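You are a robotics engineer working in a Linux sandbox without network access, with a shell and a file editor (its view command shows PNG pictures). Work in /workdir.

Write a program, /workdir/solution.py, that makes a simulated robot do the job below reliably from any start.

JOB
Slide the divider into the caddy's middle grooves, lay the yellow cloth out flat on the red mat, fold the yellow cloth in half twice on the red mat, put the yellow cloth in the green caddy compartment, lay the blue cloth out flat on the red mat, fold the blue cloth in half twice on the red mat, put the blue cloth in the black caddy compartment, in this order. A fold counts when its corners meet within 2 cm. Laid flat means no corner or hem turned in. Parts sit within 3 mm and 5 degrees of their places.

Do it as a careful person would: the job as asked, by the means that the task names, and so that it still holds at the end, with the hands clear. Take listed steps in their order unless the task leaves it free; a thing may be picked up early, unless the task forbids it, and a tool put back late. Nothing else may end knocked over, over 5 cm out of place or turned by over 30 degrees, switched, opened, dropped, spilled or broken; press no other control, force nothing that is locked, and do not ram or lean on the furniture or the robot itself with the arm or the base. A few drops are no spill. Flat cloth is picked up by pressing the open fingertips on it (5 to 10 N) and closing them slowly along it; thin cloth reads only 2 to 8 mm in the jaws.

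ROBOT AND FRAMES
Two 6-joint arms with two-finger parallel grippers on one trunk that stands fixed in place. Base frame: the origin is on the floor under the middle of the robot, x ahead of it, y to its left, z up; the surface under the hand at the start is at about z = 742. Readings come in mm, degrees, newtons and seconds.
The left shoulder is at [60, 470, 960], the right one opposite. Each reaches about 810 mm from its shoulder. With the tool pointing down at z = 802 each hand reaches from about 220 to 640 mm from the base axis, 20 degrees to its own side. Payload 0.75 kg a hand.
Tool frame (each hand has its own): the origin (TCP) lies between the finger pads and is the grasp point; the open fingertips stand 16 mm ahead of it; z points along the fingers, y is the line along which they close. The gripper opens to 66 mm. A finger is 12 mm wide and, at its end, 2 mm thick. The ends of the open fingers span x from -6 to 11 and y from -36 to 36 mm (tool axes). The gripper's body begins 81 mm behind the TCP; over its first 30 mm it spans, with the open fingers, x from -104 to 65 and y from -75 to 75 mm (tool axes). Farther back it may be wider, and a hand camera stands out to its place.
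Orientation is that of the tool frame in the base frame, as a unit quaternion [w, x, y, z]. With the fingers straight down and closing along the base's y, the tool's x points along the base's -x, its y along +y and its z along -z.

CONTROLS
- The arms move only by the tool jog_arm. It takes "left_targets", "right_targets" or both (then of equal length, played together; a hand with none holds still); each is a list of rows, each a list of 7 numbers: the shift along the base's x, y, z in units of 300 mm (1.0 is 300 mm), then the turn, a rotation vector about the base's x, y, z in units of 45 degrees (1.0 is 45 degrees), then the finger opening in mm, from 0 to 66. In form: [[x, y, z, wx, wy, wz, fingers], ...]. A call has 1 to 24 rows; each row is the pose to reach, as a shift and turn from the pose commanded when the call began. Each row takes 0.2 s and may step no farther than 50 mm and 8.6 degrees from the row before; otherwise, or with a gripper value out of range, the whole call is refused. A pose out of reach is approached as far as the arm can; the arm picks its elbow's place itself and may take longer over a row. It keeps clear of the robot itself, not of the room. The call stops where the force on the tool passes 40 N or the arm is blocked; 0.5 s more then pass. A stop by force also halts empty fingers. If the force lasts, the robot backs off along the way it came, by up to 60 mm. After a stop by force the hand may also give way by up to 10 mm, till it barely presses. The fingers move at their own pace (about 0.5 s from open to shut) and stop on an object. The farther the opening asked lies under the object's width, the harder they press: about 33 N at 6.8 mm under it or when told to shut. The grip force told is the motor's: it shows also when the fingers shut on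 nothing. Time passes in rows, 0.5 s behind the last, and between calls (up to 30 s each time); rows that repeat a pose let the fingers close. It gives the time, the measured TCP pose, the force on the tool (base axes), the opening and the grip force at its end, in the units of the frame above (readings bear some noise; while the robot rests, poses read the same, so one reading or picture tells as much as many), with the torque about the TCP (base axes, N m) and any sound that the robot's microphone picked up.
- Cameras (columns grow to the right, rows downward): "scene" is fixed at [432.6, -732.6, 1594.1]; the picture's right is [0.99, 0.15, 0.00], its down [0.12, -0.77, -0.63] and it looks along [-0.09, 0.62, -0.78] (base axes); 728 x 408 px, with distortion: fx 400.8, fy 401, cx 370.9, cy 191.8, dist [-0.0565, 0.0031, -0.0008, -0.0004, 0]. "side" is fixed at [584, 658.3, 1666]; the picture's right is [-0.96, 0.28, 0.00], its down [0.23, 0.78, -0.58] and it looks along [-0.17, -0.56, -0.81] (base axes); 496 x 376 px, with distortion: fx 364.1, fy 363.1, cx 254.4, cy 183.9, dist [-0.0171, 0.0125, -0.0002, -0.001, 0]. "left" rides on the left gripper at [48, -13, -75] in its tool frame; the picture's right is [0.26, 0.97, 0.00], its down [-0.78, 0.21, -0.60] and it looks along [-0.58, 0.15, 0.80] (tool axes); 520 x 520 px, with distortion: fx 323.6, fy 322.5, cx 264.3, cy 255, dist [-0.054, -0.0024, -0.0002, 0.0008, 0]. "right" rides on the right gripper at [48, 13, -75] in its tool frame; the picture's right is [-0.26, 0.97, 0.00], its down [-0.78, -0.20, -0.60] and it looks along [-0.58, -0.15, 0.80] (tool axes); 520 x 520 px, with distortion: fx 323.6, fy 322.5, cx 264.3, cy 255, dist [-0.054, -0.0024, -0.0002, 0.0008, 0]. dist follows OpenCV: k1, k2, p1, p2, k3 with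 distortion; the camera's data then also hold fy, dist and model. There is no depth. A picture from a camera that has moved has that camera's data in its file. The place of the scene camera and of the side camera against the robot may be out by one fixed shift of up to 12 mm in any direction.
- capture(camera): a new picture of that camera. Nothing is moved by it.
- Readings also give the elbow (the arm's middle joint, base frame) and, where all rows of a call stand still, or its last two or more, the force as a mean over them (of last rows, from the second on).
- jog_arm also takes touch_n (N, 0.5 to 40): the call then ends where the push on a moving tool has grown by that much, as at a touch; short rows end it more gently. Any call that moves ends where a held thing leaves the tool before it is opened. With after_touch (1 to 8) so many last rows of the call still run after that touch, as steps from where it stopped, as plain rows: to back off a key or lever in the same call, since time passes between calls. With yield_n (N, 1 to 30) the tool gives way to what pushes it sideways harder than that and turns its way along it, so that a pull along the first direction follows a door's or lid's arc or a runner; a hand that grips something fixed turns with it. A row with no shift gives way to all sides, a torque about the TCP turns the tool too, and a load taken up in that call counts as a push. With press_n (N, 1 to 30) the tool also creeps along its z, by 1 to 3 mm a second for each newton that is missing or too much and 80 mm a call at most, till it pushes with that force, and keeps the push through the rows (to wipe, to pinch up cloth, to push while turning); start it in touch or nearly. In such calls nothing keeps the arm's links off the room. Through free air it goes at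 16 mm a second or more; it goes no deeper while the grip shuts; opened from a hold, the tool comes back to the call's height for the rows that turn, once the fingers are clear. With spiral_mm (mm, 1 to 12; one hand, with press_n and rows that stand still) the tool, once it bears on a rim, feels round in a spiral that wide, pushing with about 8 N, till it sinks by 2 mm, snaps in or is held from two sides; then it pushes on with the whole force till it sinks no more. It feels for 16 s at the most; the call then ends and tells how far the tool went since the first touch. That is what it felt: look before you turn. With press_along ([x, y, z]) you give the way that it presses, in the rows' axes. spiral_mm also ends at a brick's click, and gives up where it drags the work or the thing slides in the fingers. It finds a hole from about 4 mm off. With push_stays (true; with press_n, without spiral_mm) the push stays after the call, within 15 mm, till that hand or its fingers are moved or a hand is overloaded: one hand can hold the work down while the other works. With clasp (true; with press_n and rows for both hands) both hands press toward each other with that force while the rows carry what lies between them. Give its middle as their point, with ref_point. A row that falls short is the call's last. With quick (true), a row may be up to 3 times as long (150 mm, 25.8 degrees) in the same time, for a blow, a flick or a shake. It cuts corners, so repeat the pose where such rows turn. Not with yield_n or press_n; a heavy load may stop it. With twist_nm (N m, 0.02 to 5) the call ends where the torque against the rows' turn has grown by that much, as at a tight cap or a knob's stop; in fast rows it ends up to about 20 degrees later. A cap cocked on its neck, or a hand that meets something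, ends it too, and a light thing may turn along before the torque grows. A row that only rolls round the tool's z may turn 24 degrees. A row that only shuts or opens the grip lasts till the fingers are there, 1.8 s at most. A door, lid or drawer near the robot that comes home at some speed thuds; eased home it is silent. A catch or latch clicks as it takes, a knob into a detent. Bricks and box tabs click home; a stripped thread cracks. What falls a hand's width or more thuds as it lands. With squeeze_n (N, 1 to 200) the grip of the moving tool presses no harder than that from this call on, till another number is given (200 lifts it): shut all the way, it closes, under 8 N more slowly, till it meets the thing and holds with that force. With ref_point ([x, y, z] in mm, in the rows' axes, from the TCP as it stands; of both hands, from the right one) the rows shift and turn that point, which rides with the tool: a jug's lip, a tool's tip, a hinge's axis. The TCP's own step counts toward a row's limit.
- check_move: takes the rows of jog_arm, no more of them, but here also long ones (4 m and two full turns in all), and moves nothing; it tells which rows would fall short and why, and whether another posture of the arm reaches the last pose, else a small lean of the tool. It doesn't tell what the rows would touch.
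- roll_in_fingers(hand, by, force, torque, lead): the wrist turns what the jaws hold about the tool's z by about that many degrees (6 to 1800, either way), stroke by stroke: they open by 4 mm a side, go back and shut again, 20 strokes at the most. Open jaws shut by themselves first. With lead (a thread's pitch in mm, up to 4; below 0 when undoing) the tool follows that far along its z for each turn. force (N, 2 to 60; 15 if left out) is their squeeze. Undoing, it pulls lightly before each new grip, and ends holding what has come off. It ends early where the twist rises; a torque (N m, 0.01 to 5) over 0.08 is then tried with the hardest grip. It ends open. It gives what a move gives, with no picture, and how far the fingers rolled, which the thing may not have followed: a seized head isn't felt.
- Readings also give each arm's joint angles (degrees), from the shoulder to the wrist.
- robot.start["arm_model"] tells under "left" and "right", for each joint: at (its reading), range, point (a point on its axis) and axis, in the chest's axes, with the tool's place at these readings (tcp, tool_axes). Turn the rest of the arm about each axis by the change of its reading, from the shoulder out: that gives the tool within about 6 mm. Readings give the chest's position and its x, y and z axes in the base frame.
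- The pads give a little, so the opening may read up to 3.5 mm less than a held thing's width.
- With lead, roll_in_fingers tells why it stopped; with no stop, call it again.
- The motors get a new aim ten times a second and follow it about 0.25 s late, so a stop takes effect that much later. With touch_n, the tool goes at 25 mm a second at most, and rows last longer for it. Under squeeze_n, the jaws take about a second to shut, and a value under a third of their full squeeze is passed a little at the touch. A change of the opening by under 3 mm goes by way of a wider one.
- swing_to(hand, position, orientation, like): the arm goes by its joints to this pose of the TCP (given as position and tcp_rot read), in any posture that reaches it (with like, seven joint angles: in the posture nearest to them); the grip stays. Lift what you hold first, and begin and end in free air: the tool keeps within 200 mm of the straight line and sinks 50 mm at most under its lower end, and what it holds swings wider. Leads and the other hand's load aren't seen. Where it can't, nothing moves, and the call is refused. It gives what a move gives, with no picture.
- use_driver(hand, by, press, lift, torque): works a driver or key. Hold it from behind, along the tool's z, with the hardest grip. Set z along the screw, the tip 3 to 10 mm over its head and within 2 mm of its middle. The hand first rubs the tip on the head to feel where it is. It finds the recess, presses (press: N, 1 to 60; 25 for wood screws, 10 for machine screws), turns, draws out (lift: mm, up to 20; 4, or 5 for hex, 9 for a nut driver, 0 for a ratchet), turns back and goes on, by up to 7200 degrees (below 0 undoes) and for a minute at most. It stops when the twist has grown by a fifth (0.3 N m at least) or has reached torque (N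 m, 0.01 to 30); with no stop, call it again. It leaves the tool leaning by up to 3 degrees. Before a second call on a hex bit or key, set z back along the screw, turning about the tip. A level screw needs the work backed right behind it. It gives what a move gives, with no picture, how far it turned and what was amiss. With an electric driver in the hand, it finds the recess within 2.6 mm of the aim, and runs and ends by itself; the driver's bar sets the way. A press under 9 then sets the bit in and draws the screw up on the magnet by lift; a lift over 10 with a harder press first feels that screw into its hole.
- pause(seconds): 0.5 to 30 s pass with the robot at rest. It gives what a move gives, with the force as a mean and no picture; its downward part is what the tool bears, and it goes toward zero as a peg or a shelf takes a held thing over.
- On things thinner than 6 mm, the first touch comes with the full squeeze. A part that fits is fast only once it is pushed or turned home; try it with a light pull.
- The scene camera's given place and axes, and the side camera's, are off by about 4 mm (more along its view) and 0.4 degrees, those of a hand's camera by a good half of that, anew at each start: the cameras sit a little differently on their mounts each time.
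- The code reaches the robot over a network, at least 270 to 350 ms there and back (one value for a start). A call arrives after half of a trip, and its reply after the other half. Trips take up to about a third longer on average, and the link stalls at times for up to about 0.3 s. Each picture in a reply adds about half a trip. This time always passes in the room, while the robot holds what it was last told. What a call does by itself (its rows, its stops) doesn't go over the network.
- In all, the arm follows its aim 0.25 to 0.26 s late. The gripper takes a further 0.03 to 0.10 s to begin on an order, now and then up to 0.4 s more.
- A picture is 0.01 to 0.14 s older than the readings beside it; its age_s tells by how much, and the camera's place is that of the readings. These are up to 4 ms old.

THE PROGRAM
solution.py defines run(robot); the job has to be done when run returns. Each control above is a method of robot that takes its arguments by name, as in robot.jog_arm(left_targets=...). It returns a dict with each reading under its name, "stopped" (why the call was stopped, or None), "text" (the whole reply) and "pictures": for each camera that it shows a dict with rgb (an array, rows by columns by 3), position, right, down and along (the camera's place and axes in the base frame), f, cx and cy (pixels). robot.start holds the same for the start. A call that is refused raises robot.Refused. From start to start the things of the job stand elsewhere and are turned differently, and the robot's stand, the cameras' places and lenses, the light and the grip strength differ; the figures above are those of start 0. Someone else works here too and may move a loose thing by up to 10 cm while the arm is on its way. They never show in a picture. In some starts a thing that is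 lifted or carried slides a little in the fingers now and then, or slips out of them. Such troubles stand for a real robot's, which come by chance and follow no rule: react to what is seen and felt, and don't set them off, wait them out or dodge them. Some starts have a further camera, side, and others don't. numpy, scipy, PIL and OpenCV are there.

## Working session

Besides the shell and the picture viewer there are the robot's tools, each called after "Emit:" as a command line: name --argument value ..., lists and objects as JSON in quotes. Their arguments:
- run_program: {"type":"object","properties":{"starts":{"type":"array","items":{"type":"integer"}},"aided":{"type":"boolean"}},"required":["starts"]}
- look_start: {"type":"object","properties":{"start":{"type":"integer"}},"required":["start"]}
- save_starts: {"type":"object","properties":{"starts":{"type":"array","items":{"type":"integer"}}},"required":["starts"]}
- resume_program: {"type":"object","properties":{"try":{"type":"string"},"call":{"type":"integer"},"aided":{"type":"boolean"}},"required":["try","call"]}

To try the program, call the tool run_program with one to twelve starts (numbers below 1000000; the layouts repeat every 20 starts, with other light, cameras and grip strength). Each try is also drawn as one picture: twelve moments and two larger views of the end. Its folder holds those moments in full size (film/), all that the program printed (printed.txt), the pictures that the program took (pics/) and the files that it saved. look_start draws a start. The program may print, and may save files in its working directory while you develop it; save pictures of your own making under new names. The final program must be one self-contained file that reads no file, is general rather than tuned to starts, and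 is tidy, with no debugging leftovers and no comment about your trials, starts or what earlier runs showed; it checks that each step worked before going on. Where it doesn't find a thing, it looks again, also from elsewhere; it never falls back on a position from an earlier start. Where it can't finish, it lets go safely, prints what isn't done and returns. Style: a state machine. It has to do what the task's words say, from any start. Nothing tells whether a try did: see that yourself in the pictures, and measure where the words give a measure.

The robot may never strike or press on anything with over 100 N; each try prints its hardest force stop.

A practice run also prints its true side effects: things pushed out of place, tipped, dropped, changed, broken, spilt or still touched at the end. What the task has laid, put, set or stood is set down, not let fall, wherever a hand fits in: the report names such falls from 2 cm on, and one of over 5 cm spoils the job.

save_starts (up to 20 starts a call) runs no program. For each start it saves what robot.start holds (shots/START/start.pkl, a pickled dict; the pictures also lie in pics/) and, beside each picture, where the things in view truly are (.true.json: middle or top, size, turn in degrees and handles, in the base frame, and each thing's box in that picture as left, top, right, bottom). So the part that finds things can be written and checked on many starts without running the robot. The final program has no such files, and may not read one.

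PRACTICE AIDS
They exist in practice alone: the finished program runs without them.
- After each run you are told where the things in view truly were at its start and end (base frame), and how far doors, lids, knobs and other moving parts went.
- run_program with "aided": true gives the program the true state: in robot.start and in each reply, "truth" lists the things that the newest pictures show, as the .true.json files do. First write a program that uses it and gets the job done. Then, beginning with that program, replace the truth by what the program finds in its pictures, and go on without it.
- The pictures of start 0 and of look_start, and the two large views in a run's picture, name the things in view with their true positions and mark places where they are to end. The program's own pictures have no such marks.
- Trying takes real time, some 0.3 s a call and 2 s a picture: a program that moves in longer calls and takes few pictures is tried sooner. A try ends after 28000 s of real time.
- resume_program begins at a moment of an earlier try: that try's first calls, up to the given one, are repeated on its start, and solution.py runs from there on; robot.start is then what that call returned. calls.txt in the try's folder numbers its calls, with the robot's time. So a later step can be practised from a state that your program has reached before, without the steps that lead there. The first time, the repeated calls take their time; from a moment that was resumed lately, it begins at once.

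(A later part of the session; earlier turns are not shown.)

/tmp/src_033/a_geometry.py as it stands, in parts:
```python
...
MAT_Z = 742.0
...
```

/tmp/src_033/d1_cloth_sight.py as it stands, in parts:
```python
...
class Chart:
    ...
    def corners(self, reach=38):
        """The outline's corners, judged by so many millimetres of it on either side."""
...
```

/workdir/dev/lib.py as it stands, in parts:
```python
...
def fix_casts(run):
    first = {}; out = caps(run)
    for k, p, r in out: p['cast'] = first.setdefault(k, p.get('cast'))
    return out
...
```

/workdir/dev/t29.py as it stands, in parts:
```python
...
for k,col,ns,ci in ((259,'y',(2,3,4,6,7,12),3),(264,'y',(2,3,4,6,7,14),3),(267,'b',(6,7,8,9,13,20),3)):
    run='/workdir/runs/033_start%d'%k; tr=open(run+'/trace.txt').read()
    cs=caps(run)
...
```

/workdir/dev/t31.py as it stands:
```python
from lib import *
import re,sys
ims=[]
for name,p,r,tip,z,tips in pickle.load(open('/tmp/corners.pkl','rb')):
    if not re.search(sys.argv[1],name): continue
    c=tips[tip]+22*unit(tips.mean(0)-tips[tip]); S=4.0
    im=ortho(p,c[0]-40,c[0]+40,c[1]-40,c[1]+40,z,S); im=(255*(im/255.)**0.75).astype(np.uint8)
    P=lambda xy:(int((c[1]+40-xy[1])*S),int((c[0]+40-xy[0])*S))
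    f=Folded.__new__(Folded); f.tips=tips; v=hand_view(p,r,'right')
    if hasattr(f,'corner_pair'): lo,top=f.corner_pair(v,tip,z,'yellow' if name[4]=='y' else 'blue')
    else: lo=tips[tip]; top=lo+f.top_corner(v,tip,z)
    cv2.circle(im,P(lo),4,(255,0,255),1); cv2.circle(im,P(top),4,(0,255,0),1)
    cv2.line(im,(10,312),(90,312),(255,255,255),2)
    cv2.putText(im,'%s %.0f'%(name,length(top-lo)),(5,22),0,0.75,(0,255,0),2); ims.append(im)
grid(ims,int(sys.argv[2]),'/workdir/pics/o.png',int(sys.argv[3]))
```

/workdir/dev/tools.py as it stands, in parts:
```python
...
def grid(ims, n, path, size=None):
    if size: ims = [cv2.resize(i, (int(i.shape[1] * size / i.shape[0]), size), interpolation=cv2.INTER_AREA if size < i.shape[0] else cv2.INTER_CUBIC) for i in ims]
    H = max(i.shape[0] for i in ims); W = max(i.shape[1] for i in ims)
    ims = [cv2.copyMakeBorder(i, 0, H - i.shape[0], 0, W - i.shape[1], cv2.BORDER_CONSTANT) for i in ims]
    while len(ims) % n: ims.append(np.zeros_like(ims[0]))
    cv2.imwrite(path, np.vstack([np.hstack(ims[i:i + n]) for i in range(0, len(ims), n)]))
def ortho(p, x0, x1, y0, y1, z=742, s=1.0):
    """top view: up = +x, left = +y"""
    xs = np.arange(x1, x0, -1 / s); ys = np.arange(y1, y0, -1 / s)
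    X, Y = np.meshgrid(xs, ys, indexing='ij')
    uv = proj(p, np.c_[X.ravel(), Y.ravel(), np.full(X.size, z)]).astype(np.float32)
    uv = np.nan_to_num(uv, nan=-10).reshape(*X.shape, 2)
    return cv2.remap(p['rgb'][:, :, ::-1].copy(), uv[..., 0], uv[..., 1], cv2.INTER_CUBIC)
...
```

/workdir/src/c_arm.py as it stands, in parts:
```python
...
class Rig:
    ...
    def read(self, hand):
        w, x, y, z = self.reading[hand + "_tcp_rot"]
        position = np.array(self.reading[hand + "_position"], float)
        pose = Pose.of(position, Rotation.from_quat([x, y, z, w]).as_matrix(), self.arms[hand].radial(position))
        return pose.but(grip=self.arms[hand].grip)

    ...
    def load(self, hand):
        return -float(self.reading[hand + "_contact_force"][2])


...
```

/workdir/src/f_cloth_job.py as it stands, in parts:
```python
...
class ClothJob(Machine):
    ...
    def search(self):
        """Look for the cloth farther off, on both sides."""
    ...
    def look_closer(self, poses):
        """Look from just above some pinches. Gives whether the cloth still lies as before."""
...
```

```bash
cd /workdir/dev; cat lib.py | head -80; cat > t32.py <<'EOF'
from lib import *
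import re,sys
ims=[]
for run in sorted(glob.glob('/workdir/runs/03[34]_start*')):
    seen=set()
    tr=open(run+'/trace.txt').read()
    for c,p,r in fix_casts(run):
        m=re.match(r'(\w):take_hem1 look_closer',r['tag'])
        if m and c=='right' and m.group(1) not in seen:
            seen.add(m.group(1))
            a=re.findall(m.group(1)+r':take_hem1 look_closer.*aim\[\s*([-\d.]+)\s+([-\d.]+)',tr)
            x,y=map(float,a[0])
            im=ortho(p,x-70,x+70,y-25,y+55,MAT_Z+2,3.0); im=(255*(im/255.)**0.75).astype(np.uint8)
            cv2.line(im,(10,410),(70,410),(255,255,255),2)
            cv2.putText(im,run[-3:],(5,22),0,0.75,(0,255,0),2); ims.append(im)
print(len(ims))
pickle.dump(ims,open('/tmp/bared.pkl','wb'))
n=10
while len(ims)%n: ims.append(ims[0]*0)
out=np.vstack([np.hstack(ims[i:i+n]) for i in range(0,len(ims),n)])
cv2.imwrite('/workdir/pics/o.png',cv2.resize(out,None,fx=0.8,fy=0.8,interpolation=cv2.INTER_AREA)[:,:,::-1])
EOF
rm -f ../pics/o.png; time python3 t32.py
```

```text
import glob
for _f in sorted(glob.glob('/workdir/src/*.py')):
    exec(compile(open(_f).read(), _f, 'exec'))
from tools import *
def qmat(q): return Rotation.from_quat([q[1], q[2], q[3], q[0]]).as_matrix()
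def truth_of(i):
    d = {}
    for f in glob.glob(f'/workdir/shots/{i % 20}/pics/*.true.json'):
        for t in json.load(open(f))['things']: d[t['name']] = t
    return d
np.set_printoptions(suppress=True, precision=2, linewidth=170)
def view_of(p): return View(p, p.get('cast'))
def fix_casts(run):
    first = {}; out = caps(run)
    for k, p, r in out: p['cast'] = first.setdefault(k, p.get('cast'))
    return out
def draw_chart(ch, views, scale=0.6, marks=()):
    local = np.stack(np.meshgrid(*map(np.arange, ch.LOW, ch.HIGH), indexing="ij"), axis=-1)
    pts = np.concatenate([ch.mat.world(local), np.full((*local.shape[:2], 1), 743.5)], axis=-1)
    acc = np.zeros((*pts.shape[:2], 3)); W = np.zeros(pts.shape[:2]) + 1e-12
    for v in views:
        px = v.project(pts.reshape(-1, 3)).astype(np.float32).reshape(*pts.shape[:2], 2)
        im = cv2.remap(v.rgb, px, None, cv2.INTER_CUBIC); c = v.colours_at(pts)
        good = (c.is_mat() | c.is_table() | c.is_blue() | (c.blue < -0.5) & (c.bright > 35) | (c.bright > 90))
        w = (v.sharpness_at(pts) * (0.02 * (c.bright > 0) + cv2.GaussianBlur(morph(good, cv2.MORPH_CLOSE, 4).astype(np.float32), (0, 0), 2))) ** 4
        acc += w[..., None] * im; W += w
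    im = np.clip(acc / W[..., None] * 1.15, 0, 255).astype(np.uint8)[::-1, ::-1, ::-1].copy()
    def P(xy):
        c = ch.HIGH - 1 - ch.mat.local(xy); return (int(c[1]), int(c[0]))
    if ch.area > 500:
        o, free = ch.outline()
        for p, f in zip(o[::4], free[::4]): cv2.circle(im, P(p), 1, (0, 255, 0) if f else (255, 0, 255), -1)
        for c in ch.corners():
            cv2.circle(im, P(c.tip), 6, (255, 255, 255), 1); cv2.putText(im, '%.0f/%.1f' % (c.angle, c.doubt), P(c.tip - 12 * c.inward), 0, 0.55, (255, 255, 255), 2)
    for m in marks: cv2.drawMarker(im, P(m), (255, 255, 0), 0, 14, 2)
    return cv2.resize(im, None, fx=scale, fy=scale, interpolation=cv2.INTER_AREA)
def mat_of(run):
    return Frame(**{k: v for k, v in pickle.load(open(sorted(glob.glob(run + '/cp_*.pkl'))[0], 'rb'))['mat'].items() if k != 'axes'})
def hand_view(p, r, hand):
    v = view_of(p); rd = r['reading']; raw = View(dict(p, **p['raw']))
    R = v.axes.T @ raw.axes; pos = v.position + R @ (np.array(rd[hand + '_position']) - raw.position); M = R @ qmat(rd[hand + '_tcp_rot'])
    for part in FINGER_PARTS + [0, rd[hand + '_opening'] / 2 - 1, 0]:
        for side in (1, -1): v.blank_out(pos + part * [1, side, 1] @ M.T)
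    return v
def any_view(k, p, r): return hand_view(p, r, k) if k in HANDS else view_of(p)
28
real	0m6.778s
user	0m8.456s
sys	0m0.457s
```

View /workdir/pics/o.png

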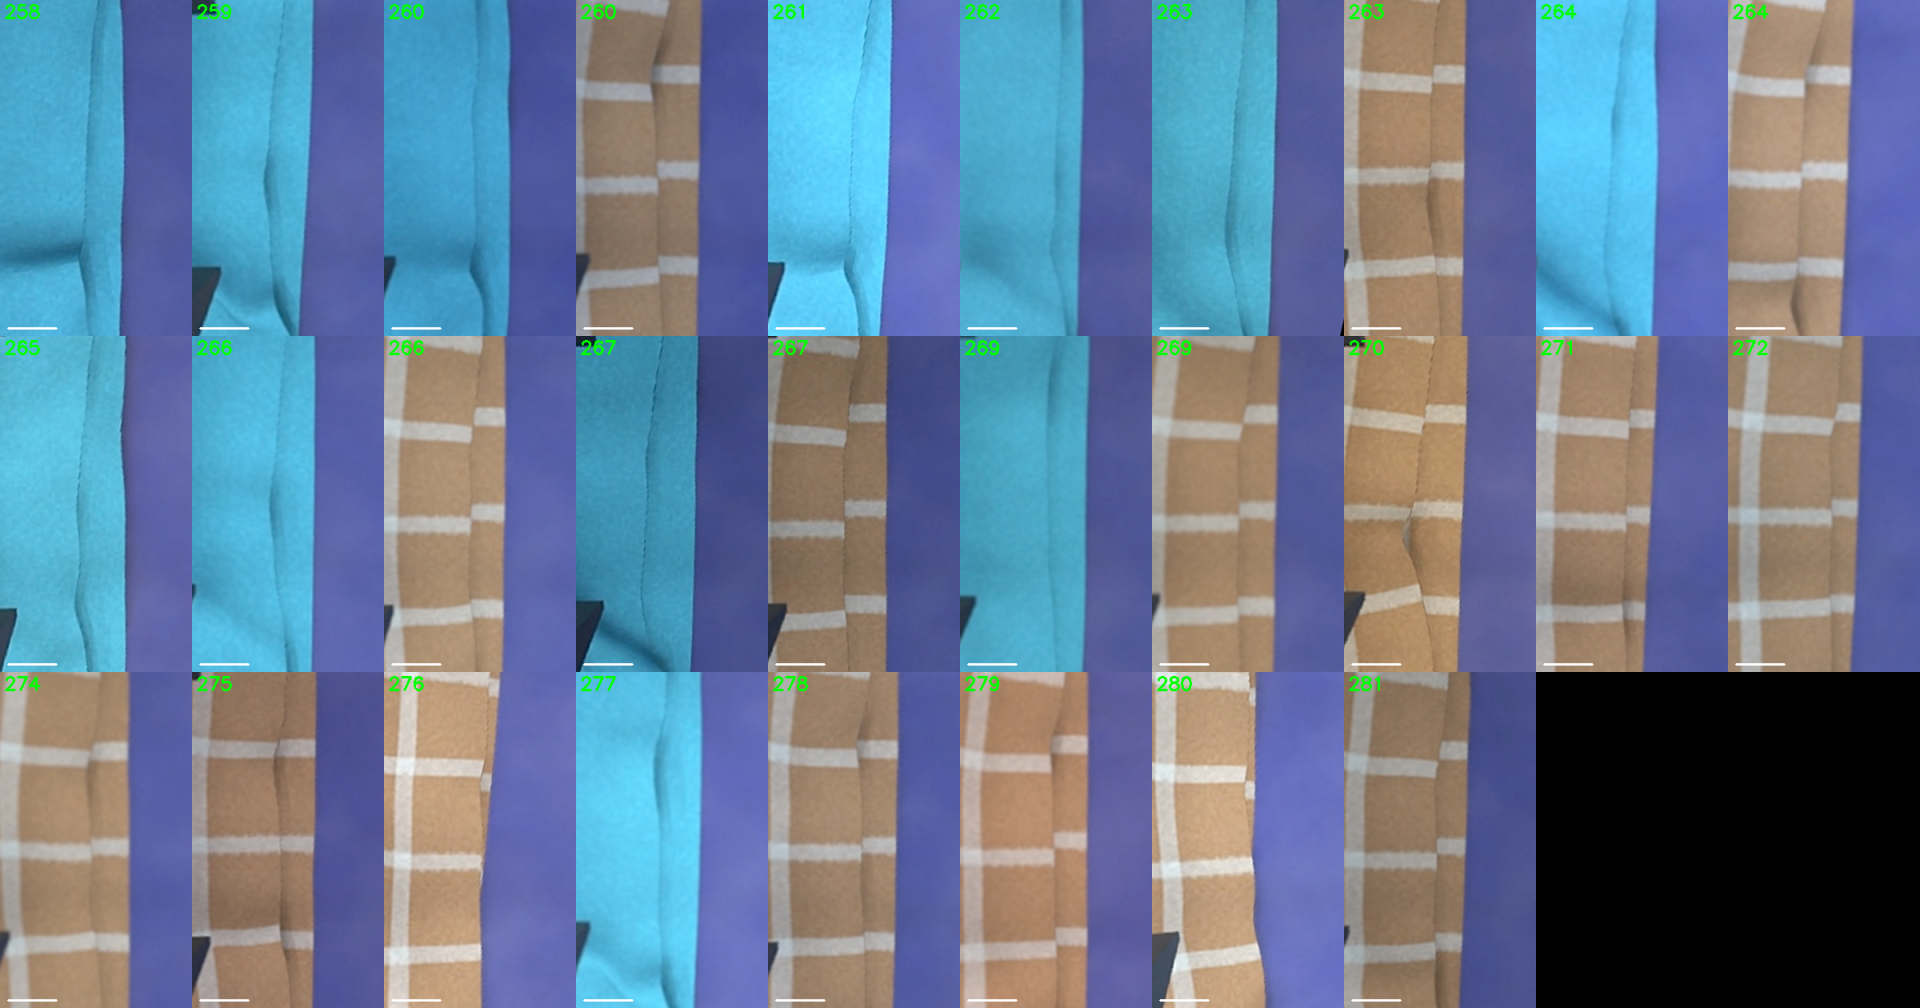

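```bash
cd /workdir/dev; rm -f ../pics/o.png; python3 t31.py "^2(58|59|6.|7.|8.) . twice1$" 7 280; python3 -c "
import pickle
print([i[0] for i in pickle.load(open('/tmp/corners.pkl','rb'))])"
```

```text
['234 y twice1', '234 y twice2', '234 y stowed1', '234 y stowed2', '235 y twice2', '237 y twice1', '237 y twice2', '237 y stowed1', '237 y stowed2', '237 y stowed3', '237 b twice1', '237 b twice2', '237 b twice3', '237 b twice4', '237 b twice5', '237 b twice6', '237 b twice7', '237 b twice8', '237 b twice9', '238 y twice1', '238 y stowed1', '238 y stowed2', '238 y stowed3', '238 y stowed4', '240 y twice1', '240 y twice2', '240 y stowed1', '240 b twice1', '242 y twice1', '242 y twice2', '242 y stowed1', '242 y stowed2', '242 b twice1', '242 b stowed1', '243 y twice1', '243 y twice2', '243 y twice3', '244 y twice1', '244 y twice2', '244 y twice3', '244 y twice4', '244 y twice5', '244 y twice6', '244 y twice7', '244 y twice8', '244 y twice9', '244 y twice10', '245 y twice1', '245 y twice2', '245 y twice3', '245 y stowed1', '245 y stowed2', '245 y stowed3', '245 y stowed4', '245 b twice1', '246 y twice1', '246 y stowed1', '247 y twice1', '247 y stowed1', '252 b twice1', '253 b twice1', '253 b stowed1', '254 b twice1', '254 b stowed1', '255 b twice1', '255 b stowed1', '256 y twice1', '256 y stowed1', '257 y twice1', '257 y stowed1', '258 y twice1', '258 y twice2', '258 y stowed1', '260 y twice1', '260 y stowed1', '260 b twice1', '260 b stowed1', '261 y twice1', '261 y twice2', '261 y twice3', '263 y twice1', '263 y stowed1', '263 b twice1', '263 b stowed1', '264 y twice1', '264 y stowed1', '266 y twice1', '266 y stowed1', '266 b twice1', '266 b stowed1', '267 y twice1', '267 y stowed1', '267 y stowed2', '267 y stowed3', '269 y twice1', '269 y stowed1', '269 b twice1', '269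 b stowed1', '269 b stowed2', '270 b twice1', '271 b twice1', '272 b twice1', '274 b twice1', '275 b twice1', '276 b twice1', '277 y twice1', '278 b twice1', '279 b twice1', '280 b twice1', '281 b twice1']
```

View /workdir/pics/o.png

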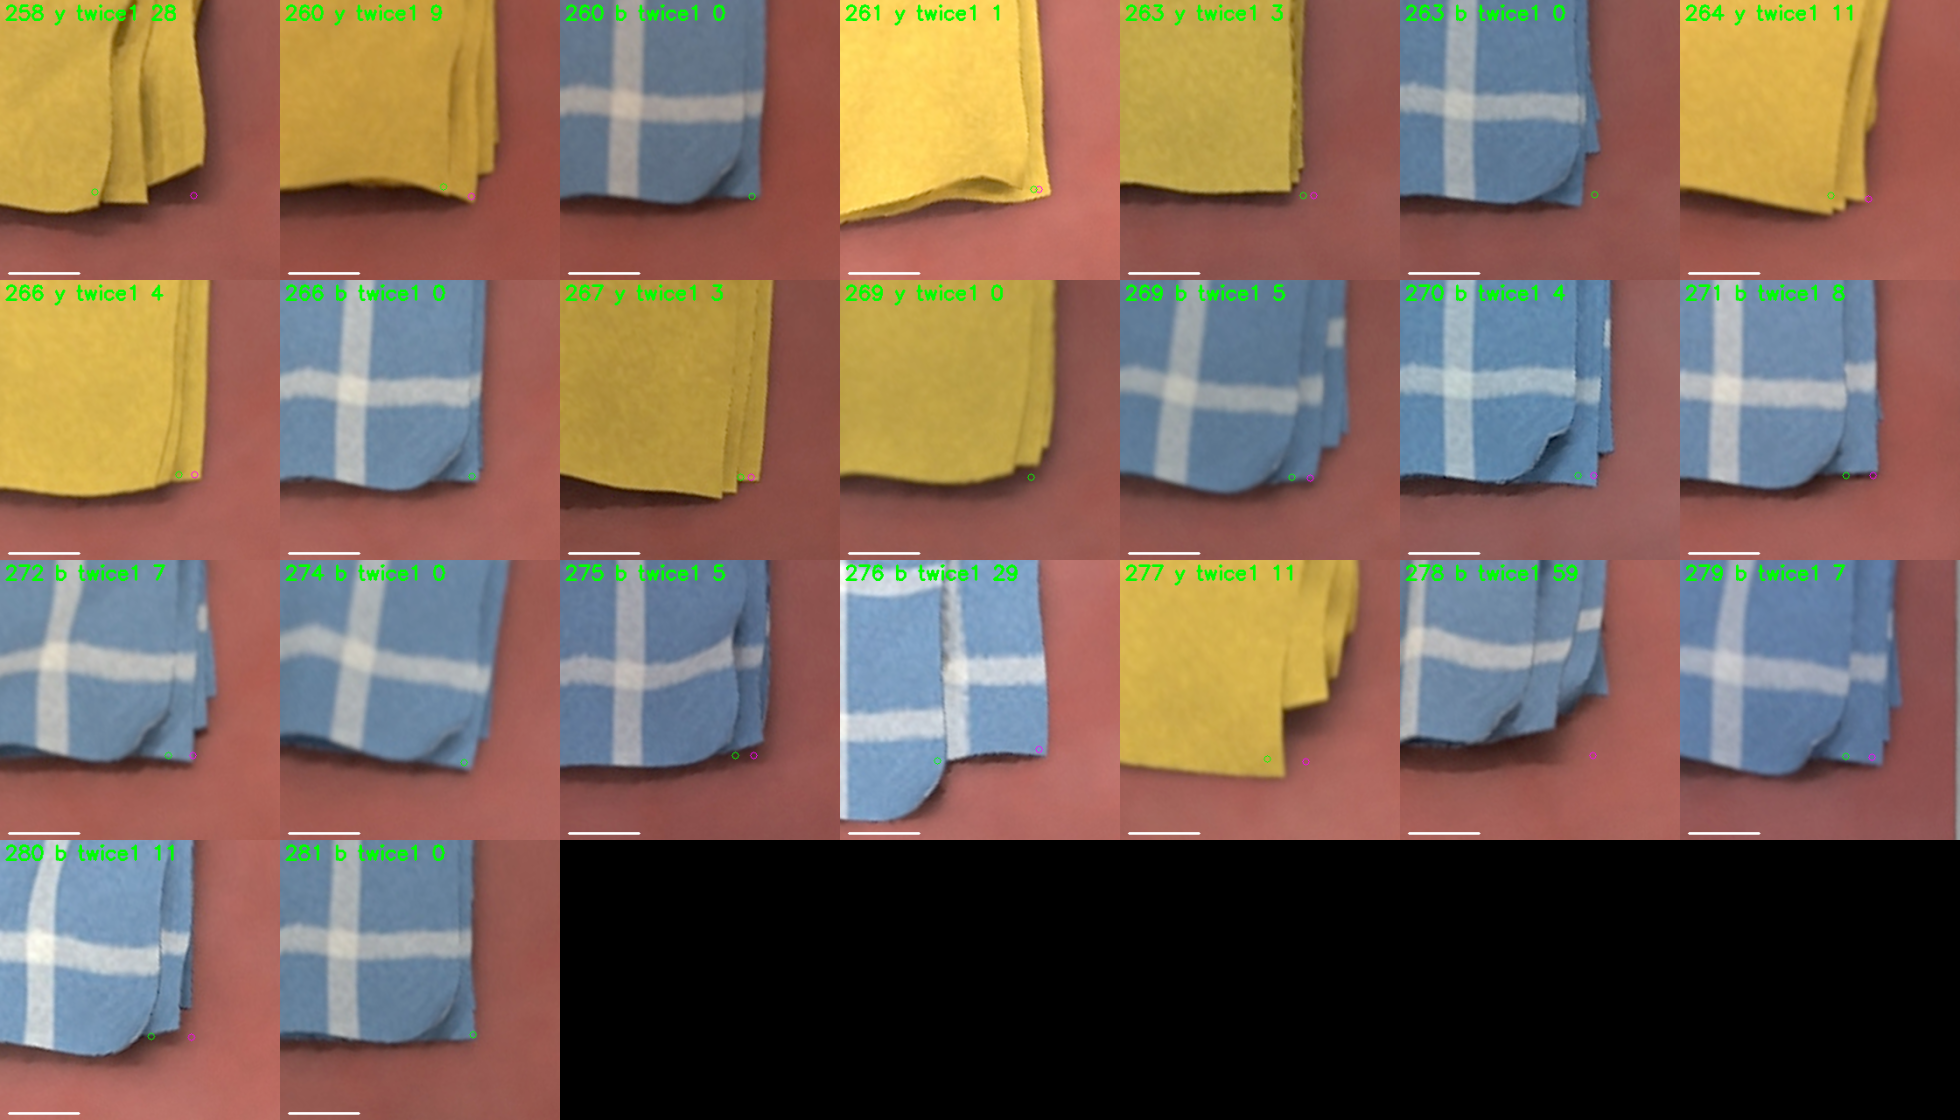

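```bash
cd /workdir/dev; sed -i "s/'%s %.0f'%(name,length(top-lo))/'%s t%d %.0f'%(name,tip,length(top-lo))/" t31.py; rm -f ../pics/o.png; python3 t31.py "^2(4[6-9]|5.|6.|7.|8.) . stowed1$" 7 280; grep -h "== .:check_twice1 " ../runs/03[234]*/trace.txt | cut -c1-130
```

```text
== y:check_twice1 -> take_packet t=403 real=1221 23.2k [145 147 136 148] b[6 8 6 5] [0.0, 4.0]
== y:check_twice1 -> take_packet t=420 real=1498 23.2k [144 149 131 153] b[ 4 10  3  7] [0.0, 0.0]
== y:check_twice1 -> give_up t=496 real=1401  
== b:check_twice1 -> take_packet t=446 real=1437 22.4k [147 147 138 149] b[4 7 3 4] [-0.0, 2.0]
== b:check_twice1 -> take_packet t=402 real=1234 22.3k [145 148 134 143] b[6 5 5 5] [1.0, 7.0]
== b:check_twice1 -> take_packet t=422 real=1342 22.2k [143 147 137 149] b[3 9 4 3] [0.0, 7.0]
== b:check_twice1 -> take_packet t=418 real=1343 22.3k [147 148 138 142] b[7 4 3 5] [0.0, 5.0]
== y:check_twice1 -> take_packet t=442 real=1482 23.4k [153 145 138 148] b[7 6 4 5] [0.0, 10.0]
== y:check_twice1 -> take_packet t=350 real=992 22.9k [143 151 127 152] b[6 9 6 5] [0.0, 0.0]
== y:check_twice1 -> peel t=681 real=2226 22.3k [157 141 126 136] b[12  7  8  6] [1.0, 28.0]
== y:check_twice1 -> take_packet t=594 real=1873 23.2k [143 147 140 150] b[5 8 4 5] [3.0, 8.0]
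== b:check_twice1 -> take_packet t=976 real=3088 22.3k [139 148 134 154] b[4 5 4 7] [0.0, 0.0]
== y:check_twice1 -> take_packet t=624 real=1964 24.2k [142 146 134 151] b[ 4  5 12 25] [-0.0, 1.0]
== y:check_twice1 -> take_packet t=497 real=1526 23.0k [151 151 139 148] b[3 4 4 6] [-0.0, 3.0]
== b:check_twice1 -> take_packet t=883 real=2722 22.2k [148 147 138 149] b[4 4 4 5] [0.0, 0.0]
== y:check_twice1 -> take_packet t=618 real=1660 23.4k [154 144 138 148] b[9 5 4 5] [1.0, 11.0]
== b:check_twice1 -> peel t=1121 real=3206 23.5k [161 139 136 137] b[12  6  7  5] 
== y:check_twice1 -> take_packet t=443 real=1226 23.5k [152 140 141 149] b[9 5 5 4] [0.0, 4.0]
== b:check_twice1 -> take_packet t=870 real=2466 22.4k [144 146 137 151] b[6 4 4 4] [0.0, 0.0]
== y:check_twice1 -> take_packet t=390 real=1218 23.4k [146 144 135 150] b[11  6  7  7] [0.0, 3.0]
== y:check_twice1 -> take_packet t=451 real=1420 23.1k [142 148 138 151] b[6 6 3 5] [0.0, 0.0]
== b:check_twice1 -> take_packet t=848 real=2703 22.5k [143 144 140 150] b[7 9 4 4] [0.0, 5.0]
== b:check_twice1 -> take_packet t=331 real=970 21.8k [143 142 133 147] b[ 3  5  9 10] [-0.0, 4.0]
== b:check_twice1 -> take_packet t=320 real=918 22.3k [144 145 138 151] b[5 5 4 4] [-0.0, 8.0]
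== b:check_twice1 -> take_packet t=360 real=973 22.3k [148 146 135 150] b[5 5 4 6] [-0.0, 7.0]
== b:check_twice1 -> take_packet t=345 real=996 22.1k [136 147 136 144] b[5 5 5 6] [0.0, 0.0]
== b:check_twice1 -> take_packet t=344 real=1028 22.1k [142 146 136 150] b[6 4 5 6] [-0.0, 5.0]
== b:check_twice1 -> peel t=390 real=1174 23.9k [150 140 128 151] b[16  9 13  9] [-3.0, 29.0]
== y:check_twice1 -> take_packet t=452 real=1277 23.8k [137 157 134 151] b[ 4 12  6  7] [1.0, 11.0]
== b:check_twice1 -> peel t=351 real=979 22.6k [153 144 139 142] b[ 6 12  7  4] [2.0, 59.0]
== b:check_twice1 -> take_packet t=532 real=1414 22.3k [145 144 138 149] b[7 6 4 5] [0.0, 8.0]
== b:check_twice1 -> take_packet t=511 real=1495 21.8k [146 142 133 152] b[8 5 5 7] [0.0, 11.0]
== b:check_twice1 -> take_packet t=297 real=830 22.0k [147 148 135 151] b[3 4 5 6] [0.0, 0.0]
```

View /workdir/pics/o.png

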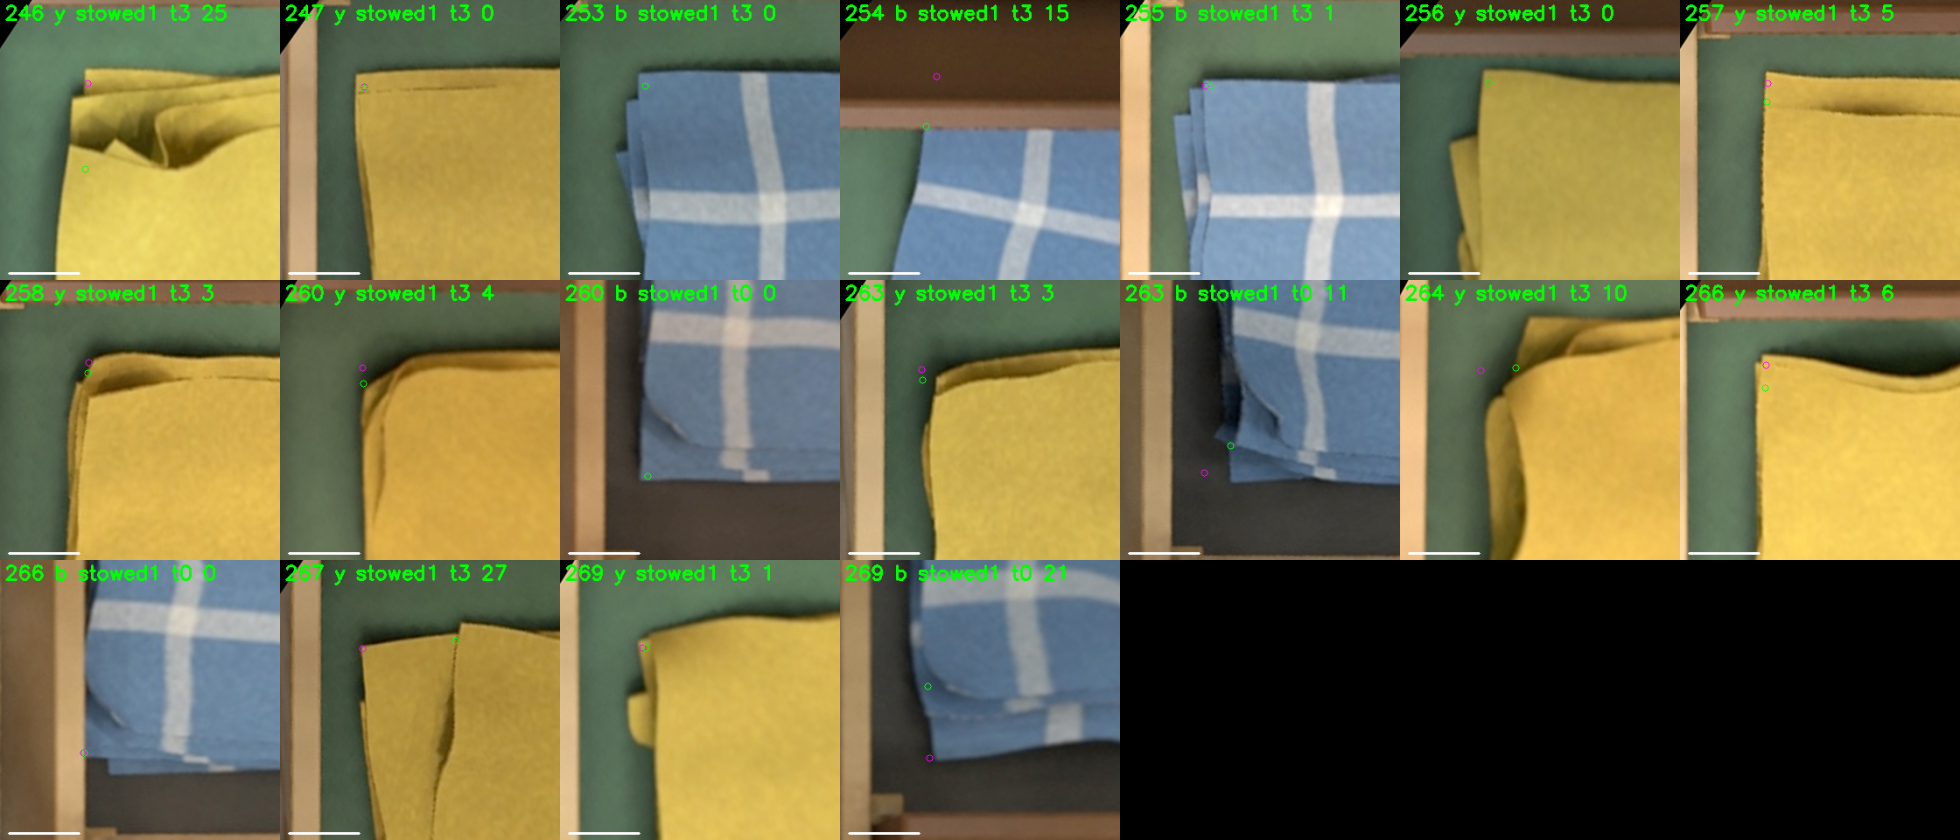

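```bash
cd /workdir/dev; cat > t33.py <<'EOF'
from lib import *
import re,sys
ims=[]
for name,p,r,tip,z,tips in pickle.load(open('/tmp/corners.pkl','rb')):
    if not re.search(sys.argv[1],name): continue
    c=tips.mean(0); S=2.4
    im=ortho(p,c[0]-100,c[0]+100,c[1]-100,c[1]+100,z,S); im=(255*(im/255.)**0.75).astype(np.uint8)
    cv2.line(im,(10,470),(58,470),(255,255,255),2)
    cv2.putText(im,name,(5,22),0,0.75,(0,255,0),2); ims.append(im)
grid(ims,int(sys.argv[2]),'/workdir/pics/o.png',int(sys.argv[3]))
EOF
rm -f ../pics/o.png; python3 t33.py "^2(60|63|66|69|70|72|79) b twice1$|277 y" 4 480; grep -h "take_hem1\|take_crease1\|fold_twice1" ../runs/034_start277/trace.txt | cut -c1-330
```

```text
#190 y:take_hem1 look_closer t=382.2 n5   | r tip[429.9 -45.8 860.7] aim[426.4 -52.1 842.8] yaw91 lean[1. 1.] F[4. 5. 1.] o47.6 g0
#192 y:take_hem1 pinch_surely.pinch.pinch.touch_down t=384.9 n4   | r tip[444.8 -50.  782.8] aim[442.9 -48.  780.8] yaw91 lean[0. 0.] F[4. 4. 2.] o47.6 g0
#193 y:take_hem1 pinch_surely.pinch.pinch.touch_down t=386.6 n4   | r tip[435.4 -48.1 765.5] aim[434.9 -48.5 761.8] yaw91 lean[-0.  0.] F[3. 1. 3.] o47.6 g0
#194 y:take_hem1 pinch_surely.pinch.pinch.touch_down t=388.3 n4   | r tip[428.3 -49.8 743.8] aim[426.8 -49.1 742.8] yaw91 lean[-0.  0.] F[1. 1. 5.] o47.3 g0
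#195 y:take_hem1 pinch_surely.pinch.pinch t=397.2 n14   | r tip[429.9 -48.3 743.7] aim[428.3 -49.8 743.8] yaw91 lean[0. 0.] F[-3. -4.  8.] o5.1 g3
#196 y:take_hem1 pinch_surely.pinch.pinch t=398.9 n3   | r tip[430.3 -48.3 743.7] aim[429.9 -48.3 743.7] yaw91 lean[0. 0.] F[-2. -5.  9.] o1.6 g20
PINCH y:take_hem1 True [('right', 1.6, 20.4, [3.4, 0.8, 0.7])]
#197 y:take_hem1  t=400.7 n5   | r tip[419.6 -42.4 756.9] aim[430.1 -40.2 777.8] yaw91 lean[-2. 27.] F[ 7.  7. -3.] o1.6 g20
#198 y:take_hem1  t=402.0 n2   | r tip[428.6 -39.9 776.7] aim[430.1 -40.2 777.8] yaw91 lean[-1. 29.] F[ 5.  5. -4.] o1.6 g21
== y:take_hem1 -> take_crease t=402 real=1068  
#200 y:take_crease1  t=408.3 n24   | l tip[419.5 217.4 930.4] aim[422.5 218.5 924.8] yaw30 lean[-2. -7.] F[ 3. -2.  1.] o47.7 g0
#201 y:take_crease1  t=411.8 n13   | l tip[421.4 140.4 840.3] aim[424.9 131.9 843. ] yaw92 lean[  0. -13.] F[-6.  5.  0.] o40.5 g0
#203 y:take_crease1 pinch.pinch.touch_down t=414.4 n5   | l tip[447.8  91.4 784.4] aim[441.5  94.7 781. ] yaw91 lean[ 1. -8.] F[ 2. -0.  2.] o40.5 g0
#204 y:take_crease1 pinch.pinch.touch_down t=416.1 n4   | l tip[433.9  95.3 762.8] aim[433.4  94.8 762. ] yaw91 lean[ 0. -7.] F[ 2. -1.  3.] o40.5 g0
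#205 y:take_crease1 pinch.pinch.touch_down t=417.7 n4   | l tip[425.3  94.7 743.1] aim[425.4  94.9 743. ] yaw91 lean[-0. -7.] F[ 1. -0.  3.] o40.5 g0
#206 y:take_crease1 pinch.pinch t=427.2 n14   | l tip[422.3  93.  742.6] aim[425.3  94.7 743.1] yaw91 lean[-0. -7.] F[-2.  3.  8.] o6.8 g4
#207 y:take_crease1 pinch.pinch t=429.8 n3   | l tip[422.1  92.5 742.8] aim[422.3  93.  742.6] yaw90 lean[-0. -7.] F[-0.  0. -0.] o1.8 g14
#208 y:take_crease1 pinch.pinch t=431.4 n3   | l tip[421.5  93.6 742.9] aim[422.1  92.5 742.8] yaw90 lean[-0. -7.] F[-2.  2.  0.] o1.8 g21
PINCH y:take_crease1 True [('left', 1.8, 21.0, [-3.8, -1.2, -0.1])]
== y:take_crease1 -> fold_twice t=431 real=1219  
#209 y:fold_twice1 lay t=434.7 n12   | l tip[247.4  32.4 888. ] aim[246.1  31.9 901. ] yaw87 lean[ -1. -15.] F[ 4. -8. -1.] o1.8 g21 | r tip[ 252.9 -112.8  908. ] aim[ 245.8 -116.   900.9] yaw87 lean[ 2. 16.] F[ 4.  6. -0.] o1.6 g21
#210 y:fold_twice1 lay t=437.9 n11   | l tip[458.3  32.8 756.7] aim[466.   33.  753.1] yaw86 lean[-11. -15.] F[-10.   9.   2.] o1.8 g21 | r tip[ 458.3 -118.4  753.3] aim[ 466.1 -116.9  752.9] yaw86 lean[-10.  15.] F[-9. -5.  2.] o1.6 g21
#211 y:fold_twice1 let_go t=440.2 n6   | l tip[480.7  46.4 807.3] aim[480.9  44.3 826.6] yaw86 lean[-11. -15.] F[-1.  1. -3.] o21.8 g0 | r tip[ 477.  -129.7  811.1] aim[ 479.8 -129.6  826. ] yaw87 lean[-11.  14.] F[-1. -1. -4.] o21.6 g0
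== y:fold_twice1 -> check_twice t=440 real=1263  
```

View /workdir/pics/o.png

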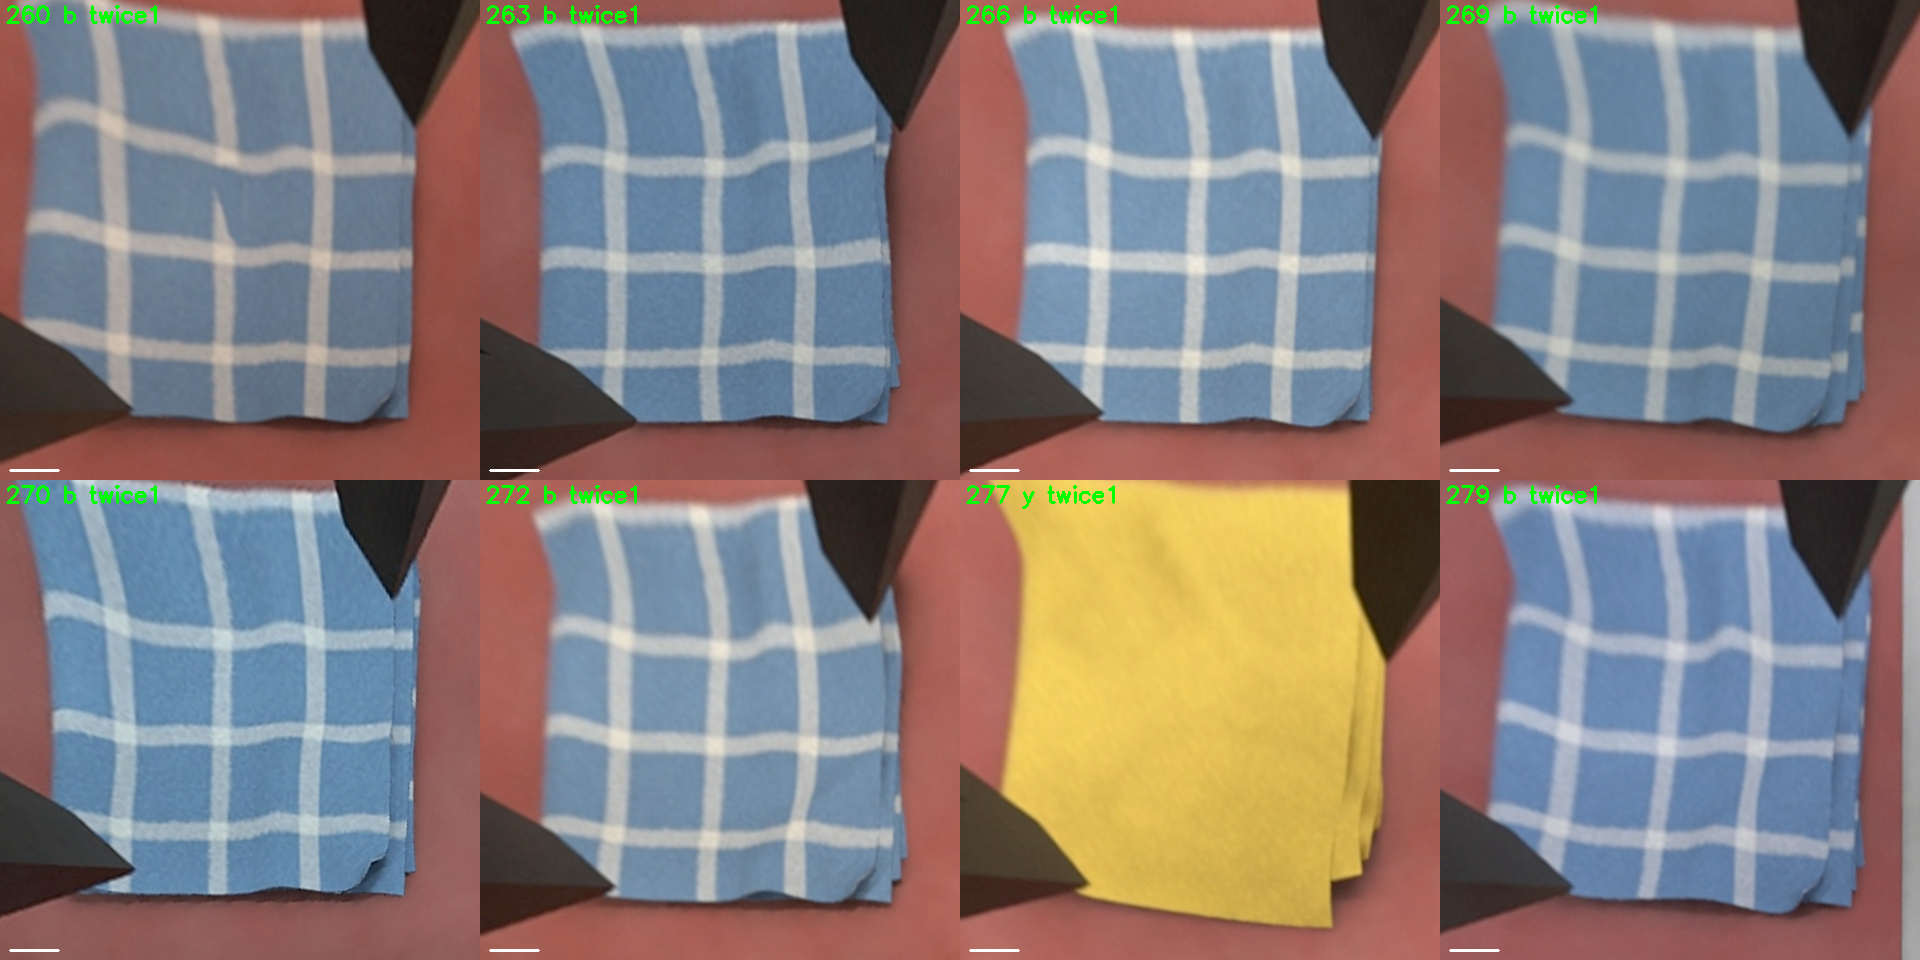

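```bash
cd /workdir; for d in runs/03[234]_start*; do for c in y b; do h=$(grep "^PINCH $c:take_hem[12] True" $d/trace.txt | tail -1 | sed 's/.*right., //'); k=$(grep "^PINCH $c:take_crease1 True" $d/trace.txt | tail -1| sed 's/.*left., //'); f=$(grep "^PINCH $c:fold_once1 True" $d/trace.txt | tail -1| sed 's/.*True//'); [ -n "$k" ] && echo "${d: -3} $c hem $h crease $k F1 $f"; done; done | tr -d "()[]'"
```

```text
258 y hem 1.5, 26.2, -0.4, 1.1, -0.9 crease 1.7, 34.3, 1.6, -0.6, 0.5 F1  left, 1.8, 32.5, 4.8, -2.2, 1.1, right, 1.9, 32.9, -1.2, 2.9, -1.2
259 y hem 1.7, 22.1, 7.5, 0.2, -0.1 crease 2.2, 22.1, 0.2, -2.9, -0.6 F1  left, 2.0, 22.0, 3.3, -3.2, -0.1, right, 1.9, 21.7, 2.7, 1.0, 0.2
260 y hem 1.4, 33.4, 4.2, 6.9, -0.2 crease 1.6, 33.0, 0.5, -1.8, -0.8 F1  left, 2.0, 21.8, 1.6, -1.3, 0.1, right, 1.7, 29.9, -0.2, 2.1, -0.1
260 b hem 1.6, 32.6, 0.4, 2.5, -0.1 crease 1.7, 33.2, 2.4, -2.1, -0.9 F1  left, 1.9, 33.3, 0.5, -2.5, -0.3, right, 1.9, 32.9, 1.8, 3.7, -0.2
261 y hem 1.6, 33.2, 4.0, 1.6, -0.8 crease 1.9, 18.5, -0.6, -3.3, -1.4 F1  left, 1.8, 28.7, -0.9, -1.2, -1.7, right, 1.8, 29.2, 2.9, 0.4, -0.5
263 y hem 1.5, 23.0, -0.3, 1.3, -1.4 crease 1.8, 24.2, -1.7, -1.8, -0.8 F1  left, 2.0, 24.0, 1.8, -1.5, -0.3, right, 1.6, 19.6, -0.2, 1.4, -1.6
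263 b hem 1.4, 24.0, 1.2, 2.7, -1.0 crease 1.8, 23.8, 1.4, -2.1, -0.8 F1  left, 1.8, 24.1, 4.6, -1.5, -0.5, right, 2.0, 24.3, -0.3, 3.0, -1.3
264 y hem 1.6, 31.2, 1.0, 0.7, 0.2 crease 1.9, 31.2, 1.6, -1.8, 1.3 F1  left, 1.9, 26.6, 3.0, -0.4, 1.4, right, 2.0, 30.9, 2.6, 3.5, -0.3
264 b hem 1.5, 30.7, 0.8, 1.2, -0.1 crease 1.4, 31.1, 0.2, -2.4, 0.8 F1  left, 1.8, 31.0, 2.5, -1.5, 1.0, right, 1.8, 31.0, 0.8, 0.3, -0.6
266 y hem 1.7, 26.9, 3.2, 3.6, -0.9 crease 1.7, 26.5, 1.9, -0.8, 0.2 F1  left, 2.2, 16.7, 1.4, -1.6, 0.5, right, 1.8, 24.4, 1.0, 1.8, -0.9
266 b hem 1.4, 24.9, 0.9, 0.5, -0.8 crease 1.7, 26.8, 2.4, -4.1, 0.9 F1  left, 1.9, 26.6, 3.8, -1.2, 0.7, right, 1.9, 26.5, 2.8, 1.8, -0.8
267 y hem 1.8, 20.2, 3.1, 0.5, -0.6 crease 1.7, 20.5, -0.9, -0.6, 0.2 F1  left, 2.0, 20.7, 2.9, -2.1, 0.8, right, 1.9, 21.5, 1.8, 0.8, -0.6
269 y hem 1.4, 28.4, 3.9, 1.8, -0.3 crease 1.7, 29.1, -0.6, -0.7, -1.2 F1  left, 1.8, 28.5, 2.4, -0.6, -0.6, right, 1.9, 29.3, 3.0, 1.8, 0.0
269 b hem 1.4, 29.4, 4.5, 3.2, -0.2 crease 2.0, 26.1, -1.6, 0.3, -1.0 F1  left, 1.7, 28.7, 0.3, 1.5, -0.4, right, 1.9, 28.5, 2.1, 0.7, 0.0
270 b hem 1.3, 25.9, 5.4, 4.4, 1.2 crease 1.3, 20.2, -3.5, -2.5, 0.6 F1  left, 1.8, 26.5, 2.4, -2.3, 0.9, right, 1.7, 24.9, 2.1, 0.9, 0.8
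271 b hem 1.7, 21.6, 0.7, 1.2, 0.6 crease 1.9, 33.1, 0.4, -0.6, -0.7 F1  left, 2.0, 32.4, 2.3, -1.9, -0.7, right, 2.0, 33.3, 3.3, 3.0, 0.4
272 b hem 1.6, 23.9, 3.3, 1.4, 0.4 crease 1.4, 31.7, 0.8, -4.0, -0.3 F1  left, 1.7, 33.0, 1.3, -0.8, 0.5, right, 2.0, 27.0, 2.5, 1.8, 1.2
274 b hem 1.6, 20.9, 2.2, 0.1, 0.6 crease 1.9, 18.5, -2.8, -1.6, -1.1 F1  left, 2.1, 21.4, 2.4, -2.7, -0.8, right, 2.2, 20.6, 1.9, 1.6, 0.2
275 b hem 1.3, 31.6, -0.1, 2.3, -0.5 crease 1.5, 31.5, -0.9, -0.5, -1.0 F1  left, 1.7, 31.9, 5.0, -0.5, 0.3, right, 1.8, 31.7, 2.7, 1.6, -0.7
276 b hem 1.9, 22.4, -0.6, 3.7, 0.7 crease 1.6, 22.9, 2.5, -2.1, 0.1 F1  left, 2.0, 22.1, 1.0, -2.8, 0.7, right, 2.0, 22.7, 1.0, 3.2, 0.3
277 y hem 1.6, 20.4, 3.4, 0.8, 0.7 crease 1.8, 21.0, -3.8, -1.2, -0.1 F1  left, 1.7, 20.4, -0.8, -1.2, -0.8, right, 1.9, 21.0, 2.4, 1.1, 1.0
278 b hem 1.6, 28.0, 1.7, 3.1, -1.0 crease 8.1, 22.5, -1.2, -2.2, 0.2 F1  left, 2.1, 32.1, 1.4, -2.0, 0.6, right, 2.1, 24.5, 1.4, 2.6, -0.9
279 b hem 1.5, 19.5, 0.3, 0.7, 0.0 crease 1.7, 23.0, 0.1, -1.8, -2.5 F1  left, 1.8, 23.0, 5.2, -1.9, -1.2, right, 2.1, 23.0, 2.2, 2.5, 0.4
280 b hem 1.4, 29.6, 1.4, 0.9, 0.1 crease 2.0, 28.9, 3.1, -0.9, -0.4 F1  left, 1.9, 22.4, 1.1, -0.9, 0.7, right, 1.7, 28.6, 1.8, 7.8, 1.6
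281 b hem 1.7, 31.2, 1.5, 3.3, -0.4 crease 1.9, 26.2, 0.1, -4.0, 0.2 F1  left, 2.1, 23.8, 0.1, -2.3, -0.4, right, 2.1, 22.7, 2.4, 2.5, -0.0
```

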